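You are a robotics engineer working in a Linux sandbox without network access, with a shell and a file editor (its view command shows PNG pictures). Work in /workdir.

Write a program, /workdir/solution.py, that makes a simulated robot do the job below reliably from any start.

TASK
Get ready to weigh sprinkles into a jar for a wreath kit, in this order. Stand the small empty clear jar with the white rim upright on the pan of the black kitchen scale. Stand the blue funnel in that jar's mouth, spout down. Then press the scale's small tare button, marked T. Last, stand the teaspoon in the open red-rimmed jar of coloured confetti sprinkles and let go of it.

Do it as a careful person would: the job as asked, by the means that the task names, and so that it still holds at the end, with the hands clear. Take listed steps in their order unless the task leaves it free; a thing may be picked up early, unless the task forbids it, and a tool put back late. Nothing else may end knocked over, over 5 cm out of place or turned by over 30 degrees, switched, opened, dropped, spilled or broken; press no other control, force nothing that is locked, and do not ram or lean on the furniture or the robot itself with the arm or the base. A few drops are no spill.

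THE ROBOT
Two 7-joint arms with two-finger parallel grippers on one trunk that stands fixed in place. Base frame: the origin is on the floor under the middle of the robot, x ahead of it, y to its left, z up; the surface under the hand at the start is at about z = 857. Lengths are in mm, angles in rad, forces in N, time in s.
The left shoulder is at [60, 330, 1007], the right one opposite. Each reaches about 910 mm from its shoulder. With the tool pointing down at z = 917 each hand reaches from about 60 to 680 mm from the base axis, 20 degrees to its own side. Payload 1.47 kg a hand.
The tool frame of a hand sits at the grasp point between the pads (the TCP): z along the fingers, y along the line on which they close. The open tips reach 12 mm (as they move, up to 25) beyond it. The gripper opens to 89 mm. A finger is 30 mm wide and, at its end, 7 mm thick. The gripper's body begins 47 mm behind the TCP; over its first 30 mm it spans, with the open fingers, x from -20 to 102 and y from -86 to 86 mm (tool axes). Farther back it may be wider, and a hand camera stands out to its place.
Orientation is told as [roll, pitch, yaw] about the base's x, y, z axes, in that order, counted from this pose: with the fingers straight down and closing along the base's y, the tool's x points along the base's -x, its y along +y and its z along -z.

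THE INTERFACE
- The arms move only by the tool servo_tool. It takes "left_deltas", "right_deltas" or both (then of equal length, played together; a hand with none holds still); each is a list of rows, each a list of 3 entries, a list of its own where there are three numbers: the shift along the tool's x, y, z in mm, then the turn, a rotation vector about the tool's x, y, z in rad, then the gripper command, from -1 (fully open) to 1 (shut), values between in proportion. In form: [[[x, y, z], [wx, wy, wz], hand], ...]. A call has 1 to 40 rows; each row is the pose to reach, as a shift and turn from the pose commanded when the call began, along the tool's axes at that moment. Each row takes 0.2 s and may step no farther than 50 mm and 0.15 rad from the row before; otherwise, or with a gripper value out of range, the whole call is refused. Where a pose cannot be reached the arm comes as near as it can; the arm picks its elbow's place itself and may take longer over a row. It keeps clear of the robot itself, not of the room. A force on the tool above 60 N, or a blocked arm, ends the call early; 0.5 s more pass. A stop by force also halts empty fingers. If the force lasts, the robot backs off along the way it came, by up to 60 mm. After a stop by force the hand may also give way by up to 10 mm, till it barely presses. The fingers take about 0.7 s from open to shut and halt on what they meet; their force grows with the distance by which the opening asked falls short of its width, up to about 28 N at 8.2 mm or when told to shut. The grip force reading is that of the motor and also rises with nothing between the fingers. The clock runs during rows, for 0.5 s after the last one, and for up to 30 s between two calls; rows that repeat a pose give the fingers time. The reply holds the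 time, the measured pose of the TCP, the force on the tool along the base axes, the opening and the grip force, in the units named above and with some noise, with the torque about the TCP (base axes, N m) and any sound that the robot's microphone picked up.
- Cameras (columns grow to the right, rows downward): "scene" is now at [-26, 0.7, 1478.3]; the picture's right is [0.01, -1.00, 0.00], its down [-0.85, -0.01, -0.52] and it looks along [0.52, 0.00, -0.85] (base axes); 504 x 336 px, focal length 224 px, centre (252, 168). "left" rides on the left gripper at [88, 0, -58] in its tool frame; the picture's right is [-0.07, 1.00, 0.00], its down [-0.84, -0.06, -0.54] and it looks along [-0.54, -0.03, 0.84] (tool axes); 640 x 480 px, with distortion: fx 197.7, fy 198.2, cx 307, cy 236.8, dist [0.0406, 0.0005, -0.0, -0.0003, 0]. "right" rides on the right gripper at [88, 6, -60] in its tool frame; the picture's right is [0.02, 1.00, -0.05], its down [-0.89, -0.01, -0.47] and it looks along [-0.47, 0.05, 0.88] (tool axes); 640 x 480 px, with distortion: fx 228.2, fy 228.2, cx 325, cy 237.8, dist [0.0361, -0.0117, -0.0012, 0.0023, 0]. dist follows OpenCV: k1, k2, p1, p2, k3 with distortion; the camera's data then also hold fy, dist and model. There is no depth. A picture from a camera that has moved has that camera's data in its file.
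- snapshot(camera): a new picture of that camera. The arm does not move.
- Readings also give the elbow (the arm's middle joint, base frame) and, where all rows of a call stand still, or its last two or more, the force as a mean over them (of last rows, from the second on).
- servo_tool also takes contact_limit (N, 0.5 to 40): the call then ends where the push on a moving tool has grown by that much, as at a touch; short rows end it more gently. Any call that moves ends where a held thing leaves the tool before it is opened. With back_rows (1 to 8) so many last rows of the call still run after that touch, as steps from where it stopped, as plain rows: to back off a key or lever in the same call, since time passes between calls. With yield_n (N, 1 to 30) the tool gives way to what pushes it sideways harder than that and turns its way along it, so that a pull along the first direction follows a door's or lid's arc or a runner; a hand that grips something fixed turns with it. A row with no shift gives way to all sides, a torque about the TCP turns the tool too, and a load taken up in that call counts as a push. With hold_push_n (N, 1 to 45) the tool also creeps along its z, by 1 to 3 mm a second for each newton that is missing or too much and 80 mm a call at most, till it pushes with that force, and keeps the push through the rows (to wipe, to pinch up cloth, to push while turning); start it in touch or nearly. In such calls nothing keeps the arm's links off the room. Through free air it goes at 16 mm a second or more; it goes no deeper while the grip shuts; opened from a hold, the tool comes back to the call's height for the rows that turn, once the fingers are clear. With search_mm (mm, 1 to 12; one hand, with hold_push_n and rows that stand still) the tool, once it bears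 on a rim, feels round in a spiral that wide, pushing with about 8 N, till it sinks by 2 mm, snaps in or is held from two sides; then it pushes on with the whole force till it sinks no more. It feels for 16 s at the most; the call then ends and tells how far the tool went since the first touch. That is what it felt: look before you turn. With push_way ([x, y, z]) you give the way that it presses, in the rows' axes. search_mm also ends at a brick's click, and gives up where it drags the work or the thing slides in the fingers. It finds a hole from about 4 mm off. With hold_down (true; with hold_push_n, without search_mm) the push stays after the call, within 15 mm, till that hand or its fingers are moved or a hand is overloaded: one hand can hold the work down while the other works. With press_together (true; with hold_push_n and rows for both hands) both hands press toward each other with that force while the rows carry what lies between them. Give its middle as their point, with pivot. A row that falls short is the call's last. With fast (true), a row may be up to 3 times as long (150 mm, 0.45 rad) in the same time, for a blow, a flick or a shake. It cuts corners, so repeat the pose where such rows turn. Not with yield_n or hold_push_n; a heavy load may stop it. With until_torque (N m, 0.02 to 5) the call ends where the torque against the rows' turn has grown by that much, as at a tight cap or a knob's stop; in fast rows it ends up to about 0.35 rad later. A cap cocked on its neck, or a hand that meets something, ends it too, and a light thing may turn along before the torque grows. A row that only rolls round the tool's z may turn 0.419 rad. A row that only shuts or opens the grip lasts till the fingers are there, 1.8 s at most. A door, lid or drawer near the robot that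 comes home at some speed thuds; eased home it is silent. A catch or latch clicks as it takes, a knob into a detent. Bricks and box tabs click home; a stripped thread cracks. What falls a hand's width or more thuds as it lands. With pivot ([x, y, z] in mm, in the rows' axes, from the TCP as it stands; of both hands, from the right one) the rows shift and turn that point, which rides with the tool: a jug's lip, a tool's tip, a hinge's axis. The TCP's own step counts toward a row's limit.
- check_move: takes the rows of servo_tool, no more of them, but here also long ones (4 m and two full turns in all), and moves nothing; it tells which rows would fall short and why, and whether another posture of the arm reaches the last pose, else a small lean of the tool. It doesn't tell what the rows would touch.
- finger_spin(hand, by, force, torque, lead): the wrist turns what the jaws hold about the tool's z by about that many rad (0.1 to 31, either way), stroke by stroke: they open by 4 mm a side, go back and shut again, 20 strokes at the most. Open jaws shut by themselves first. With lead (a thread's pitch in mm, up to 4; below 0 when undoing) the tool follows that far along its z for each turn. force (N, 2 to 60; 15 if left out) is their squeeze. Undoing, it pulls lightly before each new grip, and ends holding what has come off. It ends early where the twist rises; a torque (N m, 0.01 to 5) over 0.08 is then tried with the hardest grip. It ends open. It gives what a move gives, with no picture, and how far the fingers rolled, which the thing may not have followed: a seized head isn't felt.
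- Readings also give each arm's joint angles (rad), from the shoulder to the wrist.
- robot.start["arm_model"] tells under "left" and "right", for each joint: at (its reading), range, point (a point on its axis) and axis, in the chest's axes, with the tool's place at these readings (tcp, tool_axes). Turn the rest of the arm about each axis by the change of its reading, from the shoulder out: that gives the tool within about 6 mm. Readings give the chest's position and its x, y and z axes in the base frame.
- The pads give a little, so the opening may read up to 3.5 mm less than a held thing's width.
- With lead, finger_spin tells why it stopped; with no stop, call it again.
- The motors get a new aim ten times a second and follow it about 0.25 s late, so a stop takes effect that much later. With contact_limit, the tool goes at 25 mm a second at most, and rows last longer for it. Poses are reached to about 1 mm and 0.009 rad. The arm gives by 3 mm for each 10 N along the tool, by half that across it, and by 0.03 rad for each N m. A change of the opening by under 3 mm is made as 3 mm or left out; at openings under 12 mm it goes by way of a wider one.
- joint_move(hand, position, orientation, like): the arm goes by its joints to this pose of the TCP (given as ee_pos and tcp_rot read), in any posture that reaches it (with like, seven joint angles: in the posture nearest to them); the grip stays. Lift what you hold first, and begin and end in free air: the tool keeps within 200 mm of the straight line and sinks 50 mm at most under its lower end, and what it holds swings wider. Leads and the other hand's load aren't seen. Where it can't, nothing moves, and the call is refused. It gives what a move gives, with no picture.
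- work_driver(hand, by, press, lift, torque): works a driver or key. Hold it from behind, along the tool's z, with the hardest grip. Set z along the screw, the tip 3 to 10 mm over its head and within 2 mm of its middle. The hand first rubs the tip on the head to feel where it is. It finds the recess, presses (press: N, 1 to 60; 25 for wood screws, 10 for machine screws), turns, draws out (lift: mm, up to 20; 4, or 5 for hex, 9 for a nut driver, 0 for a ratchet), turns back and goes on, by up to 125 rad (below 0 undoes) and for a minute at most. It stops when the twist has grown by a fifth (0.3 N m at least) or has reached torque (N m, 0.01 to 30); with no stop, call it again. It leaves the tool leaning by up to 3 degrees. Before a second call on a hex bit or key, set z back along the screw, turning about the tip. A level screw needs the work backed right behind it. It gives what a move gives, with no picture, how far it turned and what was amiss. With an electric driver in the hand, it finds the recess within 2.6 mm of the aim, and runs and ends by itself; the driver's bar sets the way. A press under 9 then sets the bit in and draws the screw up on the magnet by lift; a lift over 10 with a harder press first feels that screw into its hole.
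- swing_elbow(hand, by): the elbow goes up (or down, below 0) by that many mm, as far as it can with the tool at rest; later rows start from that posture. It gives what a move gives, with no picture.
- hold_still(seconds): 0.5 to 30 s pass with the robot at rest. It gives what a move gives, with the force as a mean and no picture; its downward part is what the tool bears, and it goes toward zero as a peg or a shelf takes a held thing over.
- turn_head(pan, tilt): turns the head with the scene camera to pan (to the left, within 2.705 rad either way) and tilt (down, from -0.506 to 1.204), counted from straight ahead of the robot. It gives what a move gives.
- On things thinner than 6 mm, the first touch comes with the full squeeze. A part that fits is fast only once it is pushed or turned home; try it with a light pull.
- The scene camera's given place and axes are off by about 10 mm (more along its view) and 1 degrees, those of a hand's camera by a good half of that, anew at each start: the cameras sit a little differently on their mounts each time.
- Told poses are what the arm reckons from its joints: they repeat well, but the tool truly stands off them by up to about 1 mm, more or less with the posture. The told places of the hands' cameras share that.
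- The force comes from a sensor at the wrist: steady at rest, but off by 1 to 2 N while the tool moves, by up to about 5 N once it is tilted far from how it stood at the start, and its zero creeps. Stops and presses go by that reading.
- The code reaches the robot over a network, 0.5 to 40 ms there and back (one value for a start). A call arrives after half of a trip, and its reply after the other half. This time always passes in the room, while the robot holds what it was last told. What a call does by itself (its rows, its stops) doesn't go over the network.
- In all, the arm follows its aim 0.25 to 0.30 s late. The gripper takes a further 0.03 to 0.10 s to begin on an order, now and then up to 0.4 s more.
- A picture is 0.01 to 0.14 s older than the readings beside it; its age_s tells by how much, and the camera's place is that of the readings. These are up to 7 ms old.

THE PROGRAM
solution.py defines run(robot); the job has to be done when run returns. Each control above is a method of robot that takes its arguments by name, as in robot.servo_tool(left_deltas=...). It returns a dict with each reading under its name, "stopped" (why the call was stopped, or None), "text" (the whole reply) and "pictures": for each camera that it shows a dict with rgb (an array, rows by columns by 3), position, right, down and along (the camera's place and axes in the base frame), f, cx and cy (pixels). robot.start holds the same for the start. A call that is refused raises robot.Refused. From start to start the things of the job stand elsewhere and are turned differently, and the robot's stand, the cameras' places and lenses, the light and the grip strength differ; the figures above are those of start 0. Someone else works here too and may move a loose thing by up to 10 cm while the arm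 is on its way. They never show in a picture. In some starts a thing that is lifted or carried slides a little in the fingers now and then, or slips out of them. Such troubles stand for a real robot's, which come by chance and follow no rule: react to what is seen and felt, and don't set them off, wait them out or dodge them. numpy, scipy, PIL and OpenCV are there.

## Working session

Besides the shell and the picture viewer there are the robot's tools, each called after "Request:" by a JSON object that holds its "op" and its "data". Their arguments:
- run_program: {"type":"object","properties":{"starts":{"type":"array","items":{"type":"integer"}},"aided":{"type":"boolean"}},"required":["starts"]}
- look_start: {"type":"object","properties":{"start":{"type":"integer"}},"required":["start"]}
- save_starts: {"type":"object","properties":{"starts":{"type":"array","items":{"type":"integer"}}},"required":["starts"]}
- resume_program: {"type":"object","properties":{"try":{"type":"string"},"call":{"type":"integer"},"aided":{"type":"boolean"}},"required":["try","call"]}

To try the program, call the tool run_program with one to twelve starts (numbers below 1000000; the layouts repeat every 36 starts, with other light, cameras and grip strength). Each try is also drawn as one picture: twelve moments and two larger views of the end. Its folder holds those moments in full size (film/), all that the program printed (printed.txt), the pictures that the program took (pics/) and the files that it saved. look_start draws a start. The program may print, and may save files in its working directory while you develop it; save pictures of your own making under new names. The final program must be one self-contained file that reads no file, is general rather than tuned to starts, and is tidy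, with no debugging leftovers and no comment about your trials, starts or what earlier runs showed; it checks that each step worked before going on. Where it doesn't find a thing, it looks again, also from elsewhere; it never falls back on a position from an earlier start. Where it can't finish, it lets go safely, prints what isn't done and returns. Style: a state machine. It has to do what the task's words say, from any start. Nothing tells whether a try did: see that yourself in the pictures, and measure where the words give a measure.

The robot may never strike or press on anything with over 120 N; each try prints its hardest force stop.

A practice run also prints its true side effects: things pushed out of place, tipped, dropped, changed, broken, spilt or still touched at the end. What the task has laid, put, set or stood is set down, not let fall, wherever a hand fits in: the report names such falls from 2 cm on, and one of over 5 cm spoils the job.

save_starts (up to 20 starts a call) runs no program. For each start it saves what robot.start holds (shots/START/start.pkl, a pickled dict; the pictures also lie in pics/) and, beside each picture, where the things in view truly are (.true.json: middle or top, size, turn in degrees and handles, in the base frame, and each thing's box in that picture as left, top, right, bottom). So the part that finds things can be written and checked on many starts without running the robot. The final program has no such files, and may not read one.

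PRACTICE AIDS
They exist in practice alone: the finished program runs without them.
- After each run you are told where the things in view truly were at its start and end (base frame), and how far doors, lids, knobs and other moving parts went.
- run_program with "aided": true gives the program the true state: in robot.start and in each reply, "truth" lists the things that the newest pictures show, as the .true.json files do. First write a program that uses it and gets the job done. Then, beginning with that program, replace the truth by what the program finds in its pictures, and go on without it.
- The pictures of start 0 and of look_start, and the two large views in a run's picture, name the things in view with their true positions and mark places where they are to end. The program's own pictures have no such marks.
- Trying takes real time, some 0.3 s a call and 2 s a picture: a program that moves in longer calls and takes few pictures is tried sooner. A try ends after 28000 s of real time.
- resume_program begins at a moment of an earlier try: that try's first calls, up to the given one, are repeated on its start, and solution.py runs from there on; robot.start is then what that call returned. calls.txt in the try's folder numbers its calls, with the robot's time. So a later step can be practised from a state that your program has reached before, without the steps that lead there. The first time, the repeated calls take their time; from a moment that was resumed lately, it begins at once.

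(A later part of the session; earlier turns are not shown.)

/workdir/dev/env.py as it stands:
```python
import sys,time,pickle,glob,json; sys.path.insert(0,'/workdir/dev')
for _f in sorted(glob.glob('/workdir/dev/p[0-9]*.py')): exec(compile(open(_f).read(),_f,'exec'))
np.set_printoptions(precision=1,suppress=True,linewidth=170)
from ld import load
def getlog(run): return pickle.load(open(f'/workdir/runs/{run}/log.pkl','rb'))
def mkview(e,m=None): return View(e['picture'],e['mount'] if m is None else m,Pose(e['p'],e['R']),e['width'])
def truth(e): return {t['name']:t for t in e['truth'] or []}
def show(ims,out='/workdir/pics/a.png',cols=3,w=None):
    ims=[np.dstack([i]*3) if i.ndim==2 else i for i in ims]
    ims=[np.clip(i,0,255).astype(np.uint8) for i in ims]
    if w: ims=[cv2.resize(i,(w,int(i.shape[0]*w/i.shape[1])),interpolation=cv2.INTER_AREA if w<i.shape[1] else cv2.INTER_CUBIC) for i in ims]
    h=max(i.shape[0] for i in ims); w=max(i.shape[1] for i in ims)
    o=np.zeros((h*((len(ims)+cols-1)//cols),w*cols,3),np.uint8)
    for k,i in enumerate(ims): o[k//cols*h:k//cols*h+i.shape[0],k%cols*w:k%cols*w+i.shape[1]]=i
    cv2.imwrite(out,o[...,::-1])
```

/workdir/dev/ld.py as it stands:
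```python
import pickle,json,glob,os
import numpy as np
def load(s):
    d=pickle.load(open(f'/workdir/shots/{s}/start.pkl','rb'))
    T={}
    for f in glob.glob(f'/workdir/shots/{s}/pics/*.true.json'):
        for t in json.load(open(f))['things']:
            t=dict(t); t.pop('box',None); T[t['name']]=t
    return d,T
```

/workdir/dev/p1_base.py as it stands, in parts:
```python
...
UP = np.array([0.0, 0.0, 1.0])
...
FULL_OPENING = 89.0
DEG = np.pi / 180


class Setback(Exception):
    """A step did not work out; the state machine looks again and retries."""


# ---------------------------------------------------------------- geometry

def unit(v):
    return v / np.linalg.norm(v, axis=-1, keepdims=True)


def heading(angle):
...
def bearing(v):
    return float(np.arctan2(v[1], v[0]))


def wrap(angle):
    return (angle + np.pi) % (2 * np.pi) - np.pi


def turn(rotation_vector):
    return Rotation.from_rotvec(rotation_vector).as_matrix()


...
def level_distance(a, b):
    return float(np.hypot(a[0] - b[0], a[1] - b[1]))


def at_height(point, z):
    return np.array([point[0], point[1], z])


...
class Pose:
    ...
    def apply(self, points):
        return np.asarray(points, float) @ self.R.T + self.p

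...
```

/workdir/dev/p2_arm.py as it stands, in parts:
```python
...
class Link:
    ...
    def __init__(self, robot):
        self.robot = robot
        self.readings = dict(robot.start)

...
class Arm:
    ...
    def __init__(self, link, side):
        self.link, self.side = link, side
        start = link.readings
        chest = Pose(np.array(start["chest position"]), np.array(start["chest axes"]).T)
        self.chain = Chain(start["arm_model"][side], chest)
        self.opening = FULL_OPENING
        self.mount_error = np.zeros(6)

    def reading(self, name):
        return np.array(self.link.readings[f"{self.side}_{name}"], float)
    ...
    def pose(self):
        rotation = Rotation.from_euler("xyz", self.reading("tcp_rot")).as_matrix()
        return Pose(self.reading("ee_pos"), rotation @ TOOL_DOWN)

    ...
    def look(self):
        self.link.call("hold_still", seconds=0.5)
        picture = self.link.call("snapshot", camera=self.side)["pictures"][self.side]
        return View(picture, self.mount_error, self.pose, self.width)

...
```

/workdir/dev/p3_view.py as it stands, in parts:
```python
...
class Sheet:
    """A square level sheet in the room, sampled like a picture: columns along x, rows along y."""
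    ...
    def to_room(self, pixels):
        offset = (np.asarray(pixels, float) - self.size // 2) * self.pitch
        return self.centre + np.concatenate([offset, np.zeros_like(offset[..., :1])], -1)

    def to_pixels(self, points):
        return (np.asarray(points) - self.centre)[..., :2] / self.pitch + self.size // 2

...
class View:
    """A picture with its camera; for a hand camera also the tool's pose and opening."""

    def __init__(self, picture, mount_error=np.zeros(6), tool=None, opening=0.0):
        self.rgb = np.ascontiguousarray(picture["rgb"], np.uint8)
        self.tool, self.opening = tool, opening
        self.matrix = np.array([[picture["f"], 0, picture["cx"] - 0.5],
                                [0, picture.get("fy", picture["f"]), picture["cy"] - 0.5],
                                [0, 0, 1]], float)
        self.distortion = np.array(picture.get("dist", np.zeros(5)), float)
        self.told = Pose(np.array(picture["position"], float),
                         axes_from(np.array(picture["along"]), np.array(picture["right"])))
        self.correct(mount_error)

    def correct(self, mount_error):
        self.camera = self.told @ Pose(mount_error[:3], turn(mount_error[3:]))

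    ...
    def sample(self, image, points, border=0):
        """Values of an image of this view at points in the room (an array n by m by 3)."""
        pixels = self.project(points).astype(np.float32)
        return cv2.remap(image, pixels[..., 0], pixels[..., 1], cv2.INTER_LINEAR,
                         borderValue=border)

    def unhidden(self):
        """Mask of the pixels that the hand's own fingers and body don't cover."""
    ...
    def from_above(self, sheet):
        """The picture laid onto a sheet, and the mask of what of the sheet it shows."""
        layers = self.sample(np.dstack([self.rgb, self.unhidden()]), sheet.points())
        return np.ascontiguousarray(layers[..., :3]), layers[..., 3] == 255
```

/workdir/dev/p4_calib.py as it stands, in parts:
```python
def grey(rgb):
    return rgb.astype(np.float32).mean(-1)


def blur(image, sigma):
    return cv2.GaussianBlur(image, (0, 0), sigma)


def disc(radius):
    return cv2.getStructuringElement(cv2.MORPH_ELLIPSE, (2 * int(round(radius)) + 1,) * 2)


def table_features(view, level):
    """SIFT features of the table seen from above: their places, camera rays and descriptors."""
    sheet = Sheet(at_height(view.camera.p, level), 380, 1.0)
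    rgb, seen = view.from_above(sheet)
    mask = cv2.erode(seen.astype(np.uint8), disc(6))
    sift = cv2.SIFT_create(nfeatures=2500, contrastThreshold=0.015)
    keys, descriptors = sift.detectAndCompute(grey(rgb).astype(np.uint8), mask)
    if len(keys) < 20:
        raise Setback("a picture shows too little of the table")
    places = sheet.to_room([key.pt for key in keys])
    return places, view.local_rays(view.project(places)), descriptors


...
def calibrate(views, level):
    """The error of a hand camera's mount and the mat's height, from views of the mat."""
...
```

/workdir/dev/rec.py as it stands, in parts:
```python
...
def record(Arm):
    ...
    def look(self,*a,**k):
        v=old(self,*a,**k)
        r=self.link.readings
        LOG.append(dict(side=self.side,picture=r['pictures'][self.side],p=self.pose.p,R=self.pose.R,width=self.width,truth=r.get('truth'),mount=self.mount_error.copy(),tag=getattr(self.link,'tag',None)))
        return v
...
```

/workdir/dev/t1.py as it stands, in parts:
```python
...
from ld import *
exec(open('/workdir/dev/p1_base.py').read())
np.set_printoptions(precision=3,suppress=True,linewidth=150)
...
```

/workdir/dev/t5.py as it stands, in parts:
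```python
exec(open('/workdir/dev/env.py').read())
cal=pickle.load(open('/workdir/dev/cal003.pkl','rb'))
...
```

View /workdir/runs/004_start0/film.png

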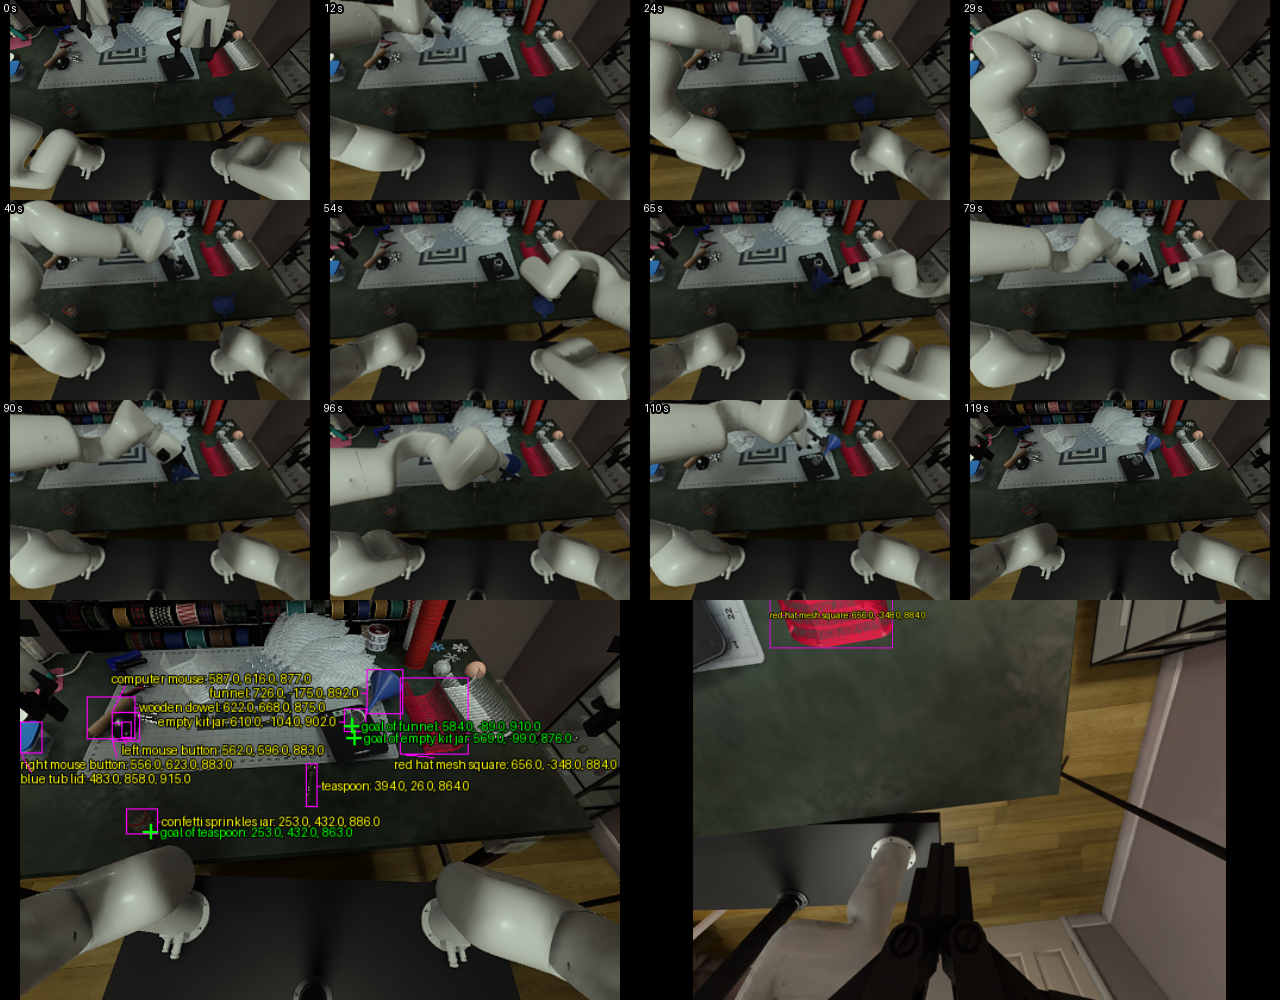

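```bash
cd /workdir; cat > dev/tags.py <<'E'
exec(open('/workdir/dev/env.py').read())
log=getlog(sys.argv[1]); w=int(sys.argv[2]); ims=[]
for i,e in enumerate(log):
    if e['tag'] in sys.argv[3:] or str(i) in sys.argv[3:]:
        im=e['picture']['rgb'].copy(); cv2.putText(im,f"{i} {e['tag']}",(5,22),0,0.8,(255,255,0),2); ims.append(im)
show(ims,cols=1500//w,w=w)
E
python3 dev/tags.py 004_start0 500 fun_pre fun_lift fun_offer rim_pre rim_seen rim_held fun_over jar_lift jar_over
```

```text
(no output)
```

View /workdir/pics/a.png

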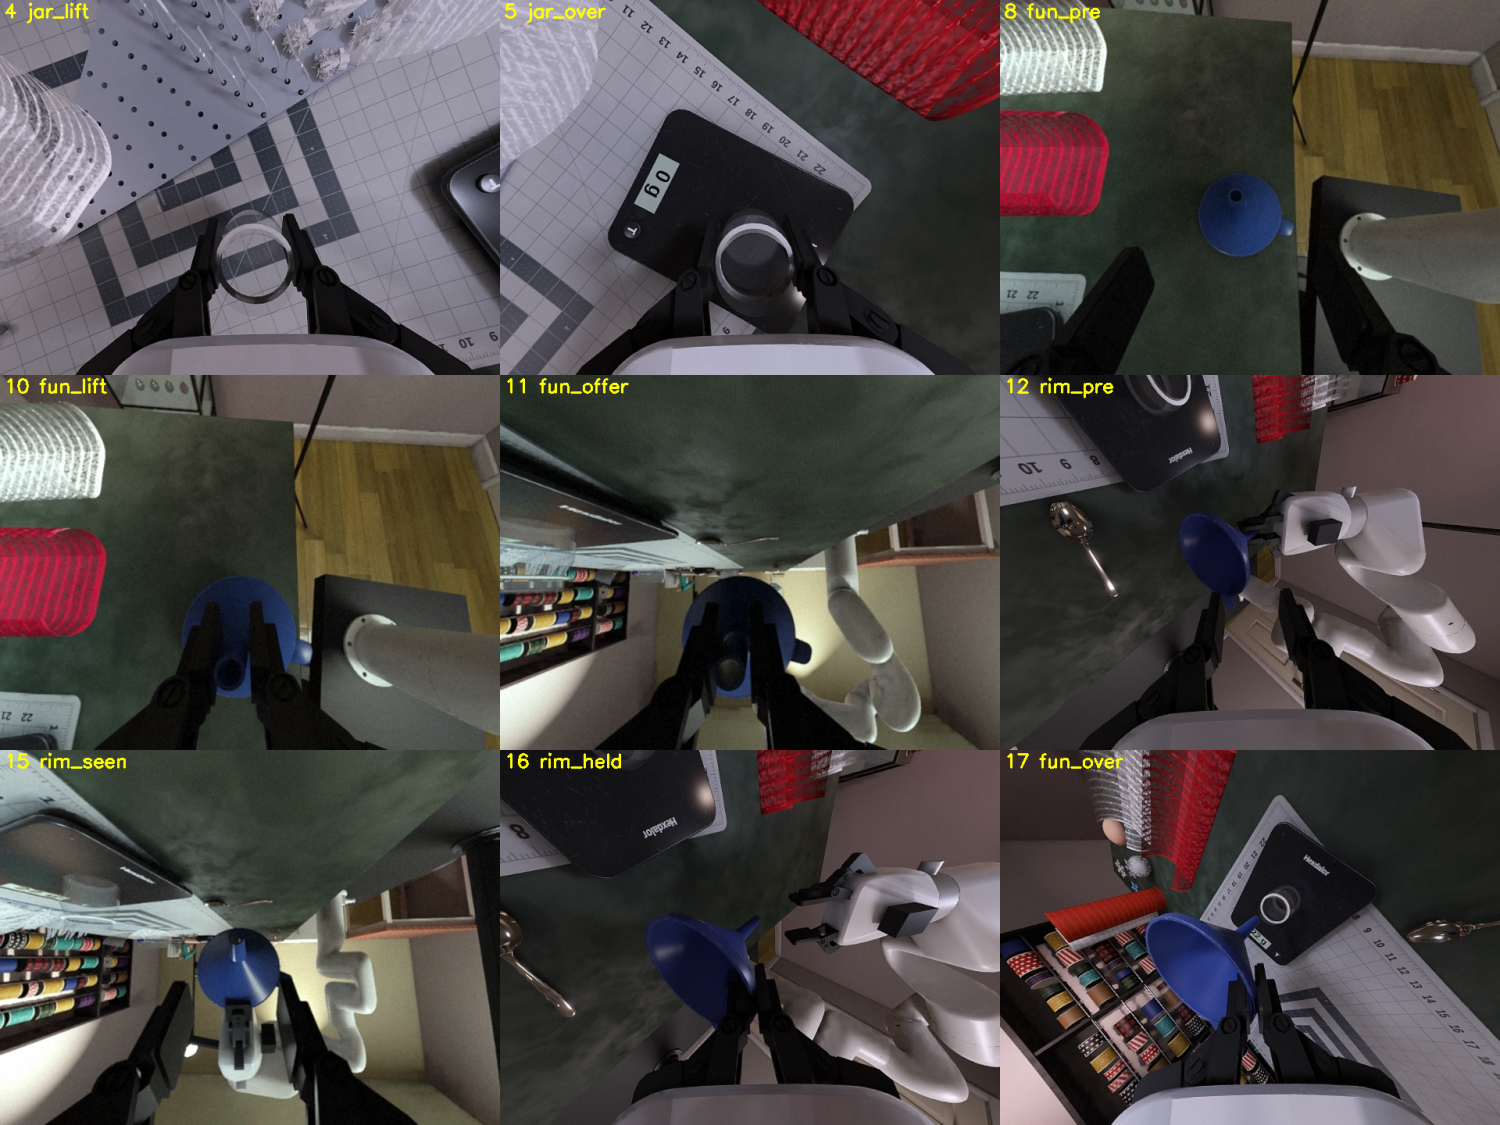

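```bash
cd /workdir
python3 - <<'E'
s=open('/workdir/dev/p3_view.py').read()
s=s.replace('''    def __init__(self, picture, mount_error=np.zeros(6), tool=None, opening=0.0):
        self.rgb = np.ascontiguousarray(picture["rgb"], np.uint8)
''','''    def __init__(self, picture, mount_error=np.zeros(6), tool=None, opening=0.0, cast=1.0):
        self.rgb = np.clip(np.rint(picture["rgb"] / cast), 0, 255).astype(np.uint8)
''')
s=s.replace('''        self.correct(mount_error)

    def correct(self, mount_error):
''','')
open('/workdir/dev/p3_view.py','w').write(s)
s=open('/workdir/dev/p2_arm.py').read()
s=s.replace("        self.mount_error = np.zeros(6)\n","        self.mount_error = np.zeros(6)\n        self.cast = np.ones(3)\n").replace("self.pose, self.width)","self.pose, self.width, self.cast)")
open('/workdir/dev/p2_arm.py','w').write(s)
s=open('/workdir/dev/rec.py').read()
s=s.replace("mount=self.mount_error.copy(),","mount=self.mount_error.copy(),cast=self.cast.copy(),clock=r['clock'],")
open('/workdir/dev/rec.py','w').write(s)
s=open('/workdir/dev/env.py').read()
s=s.replace("def mkview(e,m=None): return View(e['picture'],e['mount'] if m is None else m,Pose(e['p'],e['R']),e['width'])","def mkview(e,m=None,cast=None): return View(e['picture'],e['mount'] if m is None else m,Pose(e['p'],e['R']),e['width'],e.get('cast',1.0) if cast is None else cast)")
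open('/workdir/dev/env.py','w').write(s)
s=open('/workdir/dev/p4_calib.py').read()
a=s.index('def table_features'); b=s.index('    sift =')
s=s[:a]+'''def mat_from_above(view, level):
    """A sheet under the camera, the picture on it, and the mask of the pale cutting mat."""
    sheet = Sheet(at_height(view.camera.p, level), 380, 1.0)
    rgb, seen = view.from_above(sheet)
    pale = seen & (grey(rgb) > 0.6 * np.percentile(grey(rgb)[seen], 88))
    return sheet, rgb, pale, seen


def colour_cast(views, level):
    """The camera's tint, taken from the grey of the mat."""
    colours = [rgb[pale] for _, rgb, pale, _ in (mat_from_above(view, level) for view in views)]
    tint = np.median(np.concatenate(colours), axis=0)
    return tint / tint.mean()


def mat_features(view, level):
    """SIFT features of the mat seen from above: their places, camera rays and descriptors."""
    sheet, rgb, pale, seen = mat_from_above(view, level)
    mat = cv2.morphologyEx(pale.astype(np.uint8), cv2.MORPH_CLOSE, disc(16))
    mask = mat & cv2.erode(seen.astype(np.uint8), disc(6))
'''+s[b:].replace('table_features','mat_features').replace('too little of the table','too little of the mat')
open('/workdir/dev/p4_calib.py','w').write(s)
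E
cat > dev/p5_find.py <<'E'


# ---------------------------------------------------------------- finding flat patterns

@dataclass
class Pattern:
    """Probes in a thing's own axes: at each, a feature is stronger than at two points beside it."""
    probes: np.ndarray
    feature: object
    contrast: float
    pitch: float
    turns: int = 1

    def image(self, view, distance, sharpness):
        """The feature, smoothed to suit the distance, and NaN where the hand is in the way."""
        per_mm = view.matrix[0, 0] / distance
        image = blur(self.feature(view.rgb, per_mm), max(0.4, sharpness * per_mm))
        return np.where(view.unhidden() > 0, image, np.nan).astype(np.float32)

    def search(self, view, centre, reach):
        """Score (up to 1) and pose of the best match lying level within reach of the centre."""
        height = float(np.median(self.probes[..., 2]))
        margin = int(np.abs(self.probes[..., :2]).max() * 1.42 / self.pitch) + 2
        inner = Sheet(centre, reach, self.pitch)
        outer = Sheet(centre + height * UP, (inner.size // 2 + margin + 0.5) * self.pitch,
                      self.pitch)
        image = self.image(view, view.camera.p[2] - outer.centre[2], 0.45 * self.pitch)
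        flat = view.sample(image, outer.points(), np.nan) / self.contrast
        best = (-np.inf, None)
        for yaw in np.linspace(0, 2 * np.pi, self.turns, endpoint=False):
            rotation = turn(yaw * UP)
            corners = np.rint((self.probes @ rotation.T)[..., :2] / self.pitch).astype(int)
            total = np.zeros((inner.size, inner.size), np.float32)
            for probe in corners + margin:
                on, one, other = (flat[y:y + inner.size, x:x + inner.size] for x, y in probe)
                total += cv2.patchNaNs(np.clip(on - np.maximum(one, other), -0.5, 1), 0)
            _, top, _, pixel = cv2.minMaxLoc(total)
            if top > best[0]:
                best = (top, Pose(inner.to_room(pixel), rotation))
        return best[0] / len(self.probes), best[1]

    def values(self, view, image, pose):
        return view.sample(image, pose.apply(self.probes), np.nan).T / self.contrast

    def score(self, view, image, pose):
        on, one, other = self.values(view, image, pose)
        return float(np.nansum(np.clip(on - np.maximum(one, other), -0.5, 1))) / len(on)

    def refine(self, view, pose):
        """Score and pose of the best match close to a pose, on the same level."""
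        image = self.image(view, np.linalg.norm(view.camera.p - pose.p), 0.5)

        def moved(change):
            return Pose(pose.p + [change[0], change[1], 0], turn(change[2] / 60 * UP) @ pose.R)

        def misfit(change):
            on, one, other = self.values(view, image, moved(change))
            return -np.nansum(np.arcsinh(on - one) + np.arcsinh(on - other))

        simplex = np.vstack([np.zeros(3), 1.5 * np.eye(3)])
        change = optimize.minimize(misfit, np.zeros(3), method="Nelder-Mead",
                                   options={"initial_simplex": simplex, "xatol": 0.05}).x
        return self.score(view, image, moved(change)), moved(change)


def brightness(rgb, _per_mm):
    return np.log(grey(rgb) + 8)


def redness(rgb, _per_mm):
    colour = rgb.astype(np.float32) + 8
    return np.log(colour[..., 0] / np.maximum(colour[..., 1], colour[..., 2]))


def sheen(rgb, per_mm):
    """How far each pixel stands out from the surface around it, in shade and in warmth."""
    ground = cv2.medianBlur(rgb, 2 * int(np.clip(32 * per_mm, 8, 100)) + 1)
    ratio = np.log((blur(rgb.astype(np.float32), 0.6) + 8) / (ground.astype(np.float32) + 8))
    shade, warmth = ratio.mean(-1), ratio[..., 0] - ratio[..., 1]
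    return np.clip(np.maximum(shade, -0.5 * shade), 0, 0.6) + np.clip(3 * warmth, -0.2, 0.8)


def circle(radius, z, count=32):
    angles = np.linspace(0, 2 * np.pi, count, endpoint=False)
    return np.column_stack([radius * np.cos(angles), radius * np.sin(angles), np.full(count, z)])


def rim_probes():
    return np.stack([circle(radius, JAR_HEIGHT - 1) for radius in (20.3, 15.5, 24.7)], 1)


def edge_probes(centre, half_size, step, counts):
    """Probes along a rectangle that is brighter inside, or outside where step is below 0."""
    probes = []
    for axis, side in itertools.product((0, 1), (-1, 1)):
        normal, along = side * np.eye(3)[axis], np.eye(3)[1 - axis]
        for share in np.linspace(-0.75, 0.75, counts[axis]):
            edge = centre + half_size[axis] * normal + share * half_size[1 - axis] * along
            probes.append([edge - step * normal, edge + step * normal, edge + step * normal])
    return np.array(probes)


def line_probes(points, offsets):
    points, offsets = np.array(points, float), np.array(offsets, float)
    return np.stack([points, points + offsets, points - offsets], 1)


def scale_probes():
    logo = [[x, 90, 0] for x in np.linspace(-18, 18, 6)]
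    return np.concatenate([edge_probes(DISPLAY, DISPLAY_HALF, 4.5, (4, 8)),
                           edge_probes(np.zeros(3), SCALE_HALF + 4, -11, (5, 4)),
                           line_probes(logo, [0, 10, 0]),
                           line_probes([BUTTON] * 2, [[9, 0, 0], [0, 9, 0]])])


def spoon_probes():
    """Along the spoon's handle, round its bowl and at both of its ends."""
    def point(x, y):
        return [x, y, np.interp(x, *SPOON_PROFILE)]

    probes = []
    for x in np.linspace(-65, 17, 18):
        aside = np.interp(x, (-70, 20), (8.5, 6.5))
        probes.append([point(x, 0), point(x, aside), point(x, -aside)])
    for angle in np.linspace(-2.3, 2.3, 13):
        inside = point(47 + 19 * np.cos(angle), 10.5 * np.sin(angle))
        outside = point(47 + 28 * np.cos(angle), 19.5 * np.sin(angle))
        probes.append([inside, outside, outside])
    probes += [[point(-66, 0), point(-75, 0), point(-75, 0)]] * 3
    return np.array(probes)


WHITE_RIM = Pattern(rim_probes(), brightness, 0.08, 1.0)
RED_RIM = Pattern(rim_probes(), redness, 0.25, 1.5)
SCALE_TOP = Pattern(scale_probes(), brightness, 0.5, 3.0, 90)
SCALE_DISPLAY = Pattern(edge_probes(DISPLAY, DISPLAY_HALF, 1.4, (6, 12)), brightness, 0.5, 1.0)
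SPOON = Pattern(spoon_probes(), sheen, 0.25, 2.0, 90)
E
cat > dev/p0_head.py <<'E'
"""Sets up jar, funnel, tare and teaspoon for weighing sprinkles, as a state machine."""

E
python3 - <<'E'
s=open('/workdir/dev/p1_base.py').read()
s=s.replace('''DEG = np.pi / 180
''','''DEG = np.pi / 180

# Shapes of the things in their own axes, in mm.
MAT_THICKNESS = 2.0
JAR_RADIUS, JAR_HEIGHT = 26.0, 60.0  # both jars; origin at the foot
SCALE_HALF, SCALE_HEIGHT = np.array([85.0, 110.0]), 18.0  # origin in the middle of the top
PAN, PAN_HALF = np.array([0.0, 18.0, 0.0]), np.array([73.0, 70.0])
DISPLAY, DISPLAY_HALF = np.array([0.0, -86.0, 0.0]), np.array([30.3, 12.3])
BUTTON = np.array([55.0, -86.0, 2.5])
FUNNEL_RADIUS, FUNNEL_NECK, FUNNEL_LENGTH = 57.5, 70.0, 125.0  # z from the mouth to the spout
FUNNEL_FLARE = 36 * DEG
SPOON_PROFILE = ((-70, -45, 20, 30, 70), (1.5, 3.0, 13.0, 11.0, 7.0))  # height along x, bowl at +x
''')
open('/workdir/dev/p1_base.py','w').write(s)
E
cat > dev/t6.py <<'E'
exec(open('/workdir/dev/env.py').read())
cal={}
def tp(T,n):
    t=T[n]; return Pose(at_height(t['centre'],t['foot_top_z'][1 if n=='kitchen scale' else 0]),turn(UP*t['yaw']*DEG))
for s in range(6):
    log=getlog(f'003_start{s}'); d,T=load(s); z=T['kitchen scale']['foot_top_z'][0]
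    for side,idx in(('left',range(0,4)),('right',range(8,12))):
        V=[mkview(log[i]) for i in idx]; m,lv=calibrate(V,857); cal[s,side]=(m,lv,colour_cast(V,lv))
    print(s,'level',[round(cal[s,k][1]-z,1) for k in('left','right')],[cal[s,k][2].round(2).tolist() for k in('left','right')])
    for n,P,P2,idx in(('empty kit jar',WHITE_RIM,WHITE_RIM,(0,1,2,3,5,9)),('confetti sprinkles jar',RED_RIM,RED_RIM,(1,2,4)),('kitchen scale',SCALE_TOP,SCALE_DISPLAY,(0,1,8,10,14)),('teaspoon',SPOON,SPOON,(1,2,4,6,7,9))):
        out=[]
        for i in idx:
            e=log[i]; T.update(truth(e)); m,lv,c=cal[s,e['side']]; v=mkview(e,m,c); t=tp(T,n); t0=time.time()
            sc,p=P.search(v,at_height(v.camera.p,t.p[2]-z+lv),300); sc2,p=P2.refine(v,p)
            out.append(f"{sc:.2f}/{sc2:.2f} e{level_distance(p.p,t.p):.1f}"+(f" a{wrap(bearing(p.R[:,0])-bearing(t.R[:,0]))/DEG:.0f}" if P.turns>1 else ''))
        print('   ',n[:8],' | '.join(out),f't{time.time()-t0:.1f}')
pickle.dump(cal,open('/workdir/dev/cal003.pkl','wb'))
E
python3 dev/t6.py
```

```text
0 level [0.8, 0.5] [[0.99, 0.96, 1.05], [0.94, 1.03, 1.03]]
    empty ki 0.95/1.00 e2.9 | 1.00/1.00 e8.2 | 1.00/1.00 e5.3 | 1.00/1.00 e9.8 | 0.99/0.99 e1.8 | 1.00/1.00 e3.4 t0.1
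    confetti 0.11/0.13 e506.9 | 0.12/0.13 e502.5 | 0.06/0.08 e412.6 t0.0
    kitchen  0.84/1.00 e2.0 a-1 | 0.80/1.00 e1.6 a-1 | 0.99/1.00 e0.5 a-1 | 0.82/1.00 e0.4 a-1 | 0.90/1.00 e0.9 a-1 t0.2
    teaspoon 0.95/0.98 e5.0 a-0 | 0.68/0.11 e322.7 a-76 | 0.92/0.88 e2.5 a-1 | 0.76/0.14 e89.3 a97 | 0.97/0.97 e3.8 a-1 | 1.00/1.00 e3.6 a-1 t0.3
1 level [0.3, -0.3] [[1.03, 1.01, 0.96], [0.87, 1.02, 1.11]]
    empty ki 0.96/0.95 e4.5 | 0.32/0.30 e17.5 | 1.00/1.00 e5.4 | 0.84/0.84 e14.0 | 0.81/0.81 e6.8 | 0.92/0.91 e319.1 t0.1
    confetti 0.07/0.08 e325.5 | 0.91/0.97 e12.7 | 0.82/0.87 e4.2 t0.0
    kitchen  0.56/0.65 e347.2 a-91 | 0.53/0.67 e337.6 a-90 | 0.92/1.00 e0.9 a-0 | 0.52/0.67 e336.1 a-91 | 0.93/1.00 e0.9 a-0 t0.2
    teaspoon 0.60/0.31 e481.1 a157 | 0.74/0.40 e430.6 a-29 | 0.91/0.97 e2.2 a0 | 0.93/0.80 e204.8 a-26 | 1.00/1.00 e2.1 a2 | 0.77/0.76 e199.0 a-19 t0.3
2 level [0.0, 0.5] [[0.97, 1.0, 1.03], [0.95, 0.98, 1.06]]
    empty ki 0.79/0.87 e3.0 | 0.98/0.98 e7.2 | 0.86/0.89 e5.6 | 0.87/0.84 e9.2 | 0.94/0.98 e6.7 | 0.88/0.94 e6.7 t0.1
    confetti 0.65/0.69 e16.0 | 0.99/1.00 e11.9 | 0.97/0.99 e6.8 t0.0
    kitchen  0.57/0.66 e356.6 a99 | 0.51/0.66 e346.8 a99 | 0.91/1.00 e0.7 a0 | 0.54/0.71 e343.6 a99 | 0.90/0.92 e0.5 a0 t0.2
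    teaspoon 0.91/0.95 e1.9 a-0 | 0.79/0.77 e190.4 a-30 | 0.97/1.00 e1.6 a1 | 0.92/1.00 e1.6 a0 | 1.00/1.00 e1.9 a2 | 0.75/0.79 e185.6 a-33 t0.3
3 level [-0.7, 0.6] [[1.08, 0.96, 0.97], [0.99, 1.03, 0.97]]
    empty ki 1.00/1.00 e3.4 | 0.45/0.46 e14.6 | 0.72/0.72 e3.6 | 0.98/0.98 e11.7 | 1.00/1.00 e0.8 | 0.28/0.24 e256.8 t0.1
    confetti 0.04/0.07 e187.7 | 0.14/0.20 e57.0 | 0.53/0.52 e11.8 t0.0
    kitchen  0.84/1.00 e1.8 a-1 | 0.47/0.66 e340.0 a-34 | 1.00/1.00 e0.4 a-0 | 0.48/0.66 e337.7 a-34 | 0.93/1.00 e0.5 a-0 t0.2
    teaspoon 0.53/0.48 e386.9 a-76 | 0.80/0.96 e0.2 a0 | 0.91/0.96 e1.6 a1 | 0.71/0.94 e3.4 a2 | 1.00/1.00 e1.1 a1 | 0.64/0.64 e232.7 a-165 t0.3
4 level [1.2, 0.5] [[0.96, 0.97, 1.07], [0.96, 0.99, 1.05]]
    empty ki 0.88/0.97 e5.3 | 0.86/0.89 e7.9 | 0.91/0.97 e8.0 | 0.88/0.93 e0.4 | 0.49/0.52 e1.3 | 0.97/1.00 e4.9 t0.1
    confetti 0.04/0.05 e442.5 | 0.06/0.08 e386.1 | 0.05/0.08 e453.4 t0.0
    kitchen  0.94/1.00 e2.6 a-1 | 0.49/0.66 e321.3 a14 | 0.99/1.00 e0.6 a-1 | 0.84/0.91 e0.7 a0 | 0.86/0.83 e1.1 a-1 t0.2
    teaspoon 0.76/0.78 e269.7 a-173 | 0.63/0.71 e327.5 a-6 | 0.89/0.83 e373.2 a-8 | 0.78/0.94 e1.1 a1 | 1.00/1.00 e1.2 a-1 | 0.64/0.61 e326.2 a-8 t0.3
5 level [0.5, -3.5] [[1.07, 0.97, 0.96], [0.95, 1.0, 1.05]]
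    empty ki 0.99/1.00 e4.6 | 1.00/1.00 e14.4 | 1.00/1.00 e4.6 | 0.62/0.62 e6.3 | 0.81/0.89 e0.4 | 0.83/0.88 e5.8 t0.1
    confetti 0.81/0.75 e20.9 | 0.12/0.15 e77.1 | 0.83/0.85 e10.2 t0.0
    kitchen  0.56/0.66 e359.5 a-14 | 0.51/0.70 e350.5 a-14 | 0.86/0.83 e1.4 a0 | 0.51/0.67 e345.1 a-13 | 0.89/1.00 e1.0 a0 t0.2
    teaspoon 0.63/0.47 e221.6 a-162 | 0.68/0.61 e223.3 a-155 | 0.87/0.88 e3.4 a0 | 0.61/0.48 e138.0 a-119 | 1.00/1.00 e1.7 a2 | 0.75/0.64 e217.4 a-161 t0.3
```

```bash
cd /workdir; cat > dev/t7.py <<'E'
exec(open('/workdir/dev/env.py').read())
cal=pickle.load(open('/workdir/dev/cal003.pkl','rb'))
ims=[]
def side(v,c):
    h=unit(np.cross(UP,c-v.camera.p)); X,Y=np.meshgrid(np.arange(300)/3-50,80-np.arange(300)/3)
    im=(v.sample(v.rgb,c+X[...,None]*h+Y[...,None]*UP)*1.3).clip(0,255).astype(np.uint8)
    for z in range(0,61,10):
        for x in (-26,-20,0,20,26): cv2.circle(im,(int(150+3*x),int((80-z)*3)),1,(255,255,0))
    return im
log=getlog('004_start0')
for i in (11,15,12,17):
    e=log[i]; m,lv,c=cal[0,e['side']]; ims.append(side(mkview(e,m,c),np.array([565,-104,876.])))
log=getlog('003_start3'); e=log[6];m,lv,c=cal[3,'left']; ims.append(side(mkview(e,m,c),np.array([282,280,861.])))
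for s,i in((1,6),(4,4),(2,2),(1,9),(4,1)):
    e=getlog(f'003_start{s}')[i]; m,lv,c=cal[s,e['side']]; v=mkview(e,m,c)
    sc,p=SPOON.search(v,at_height(v.camera.p,lv-2),300); sh=Sheet(p.p+8*UP,149,1); im=v.from_above(sh)[0]
    for q in sh.to_pixels(p.apply(SPOON.probes[:,0])): im[int(q[1]),int(q[0])]=(255,0,0)
    ims.append(im)
show(ims,cols=5)
E
python3 dev/t7.py
```

```text
(no output)
```

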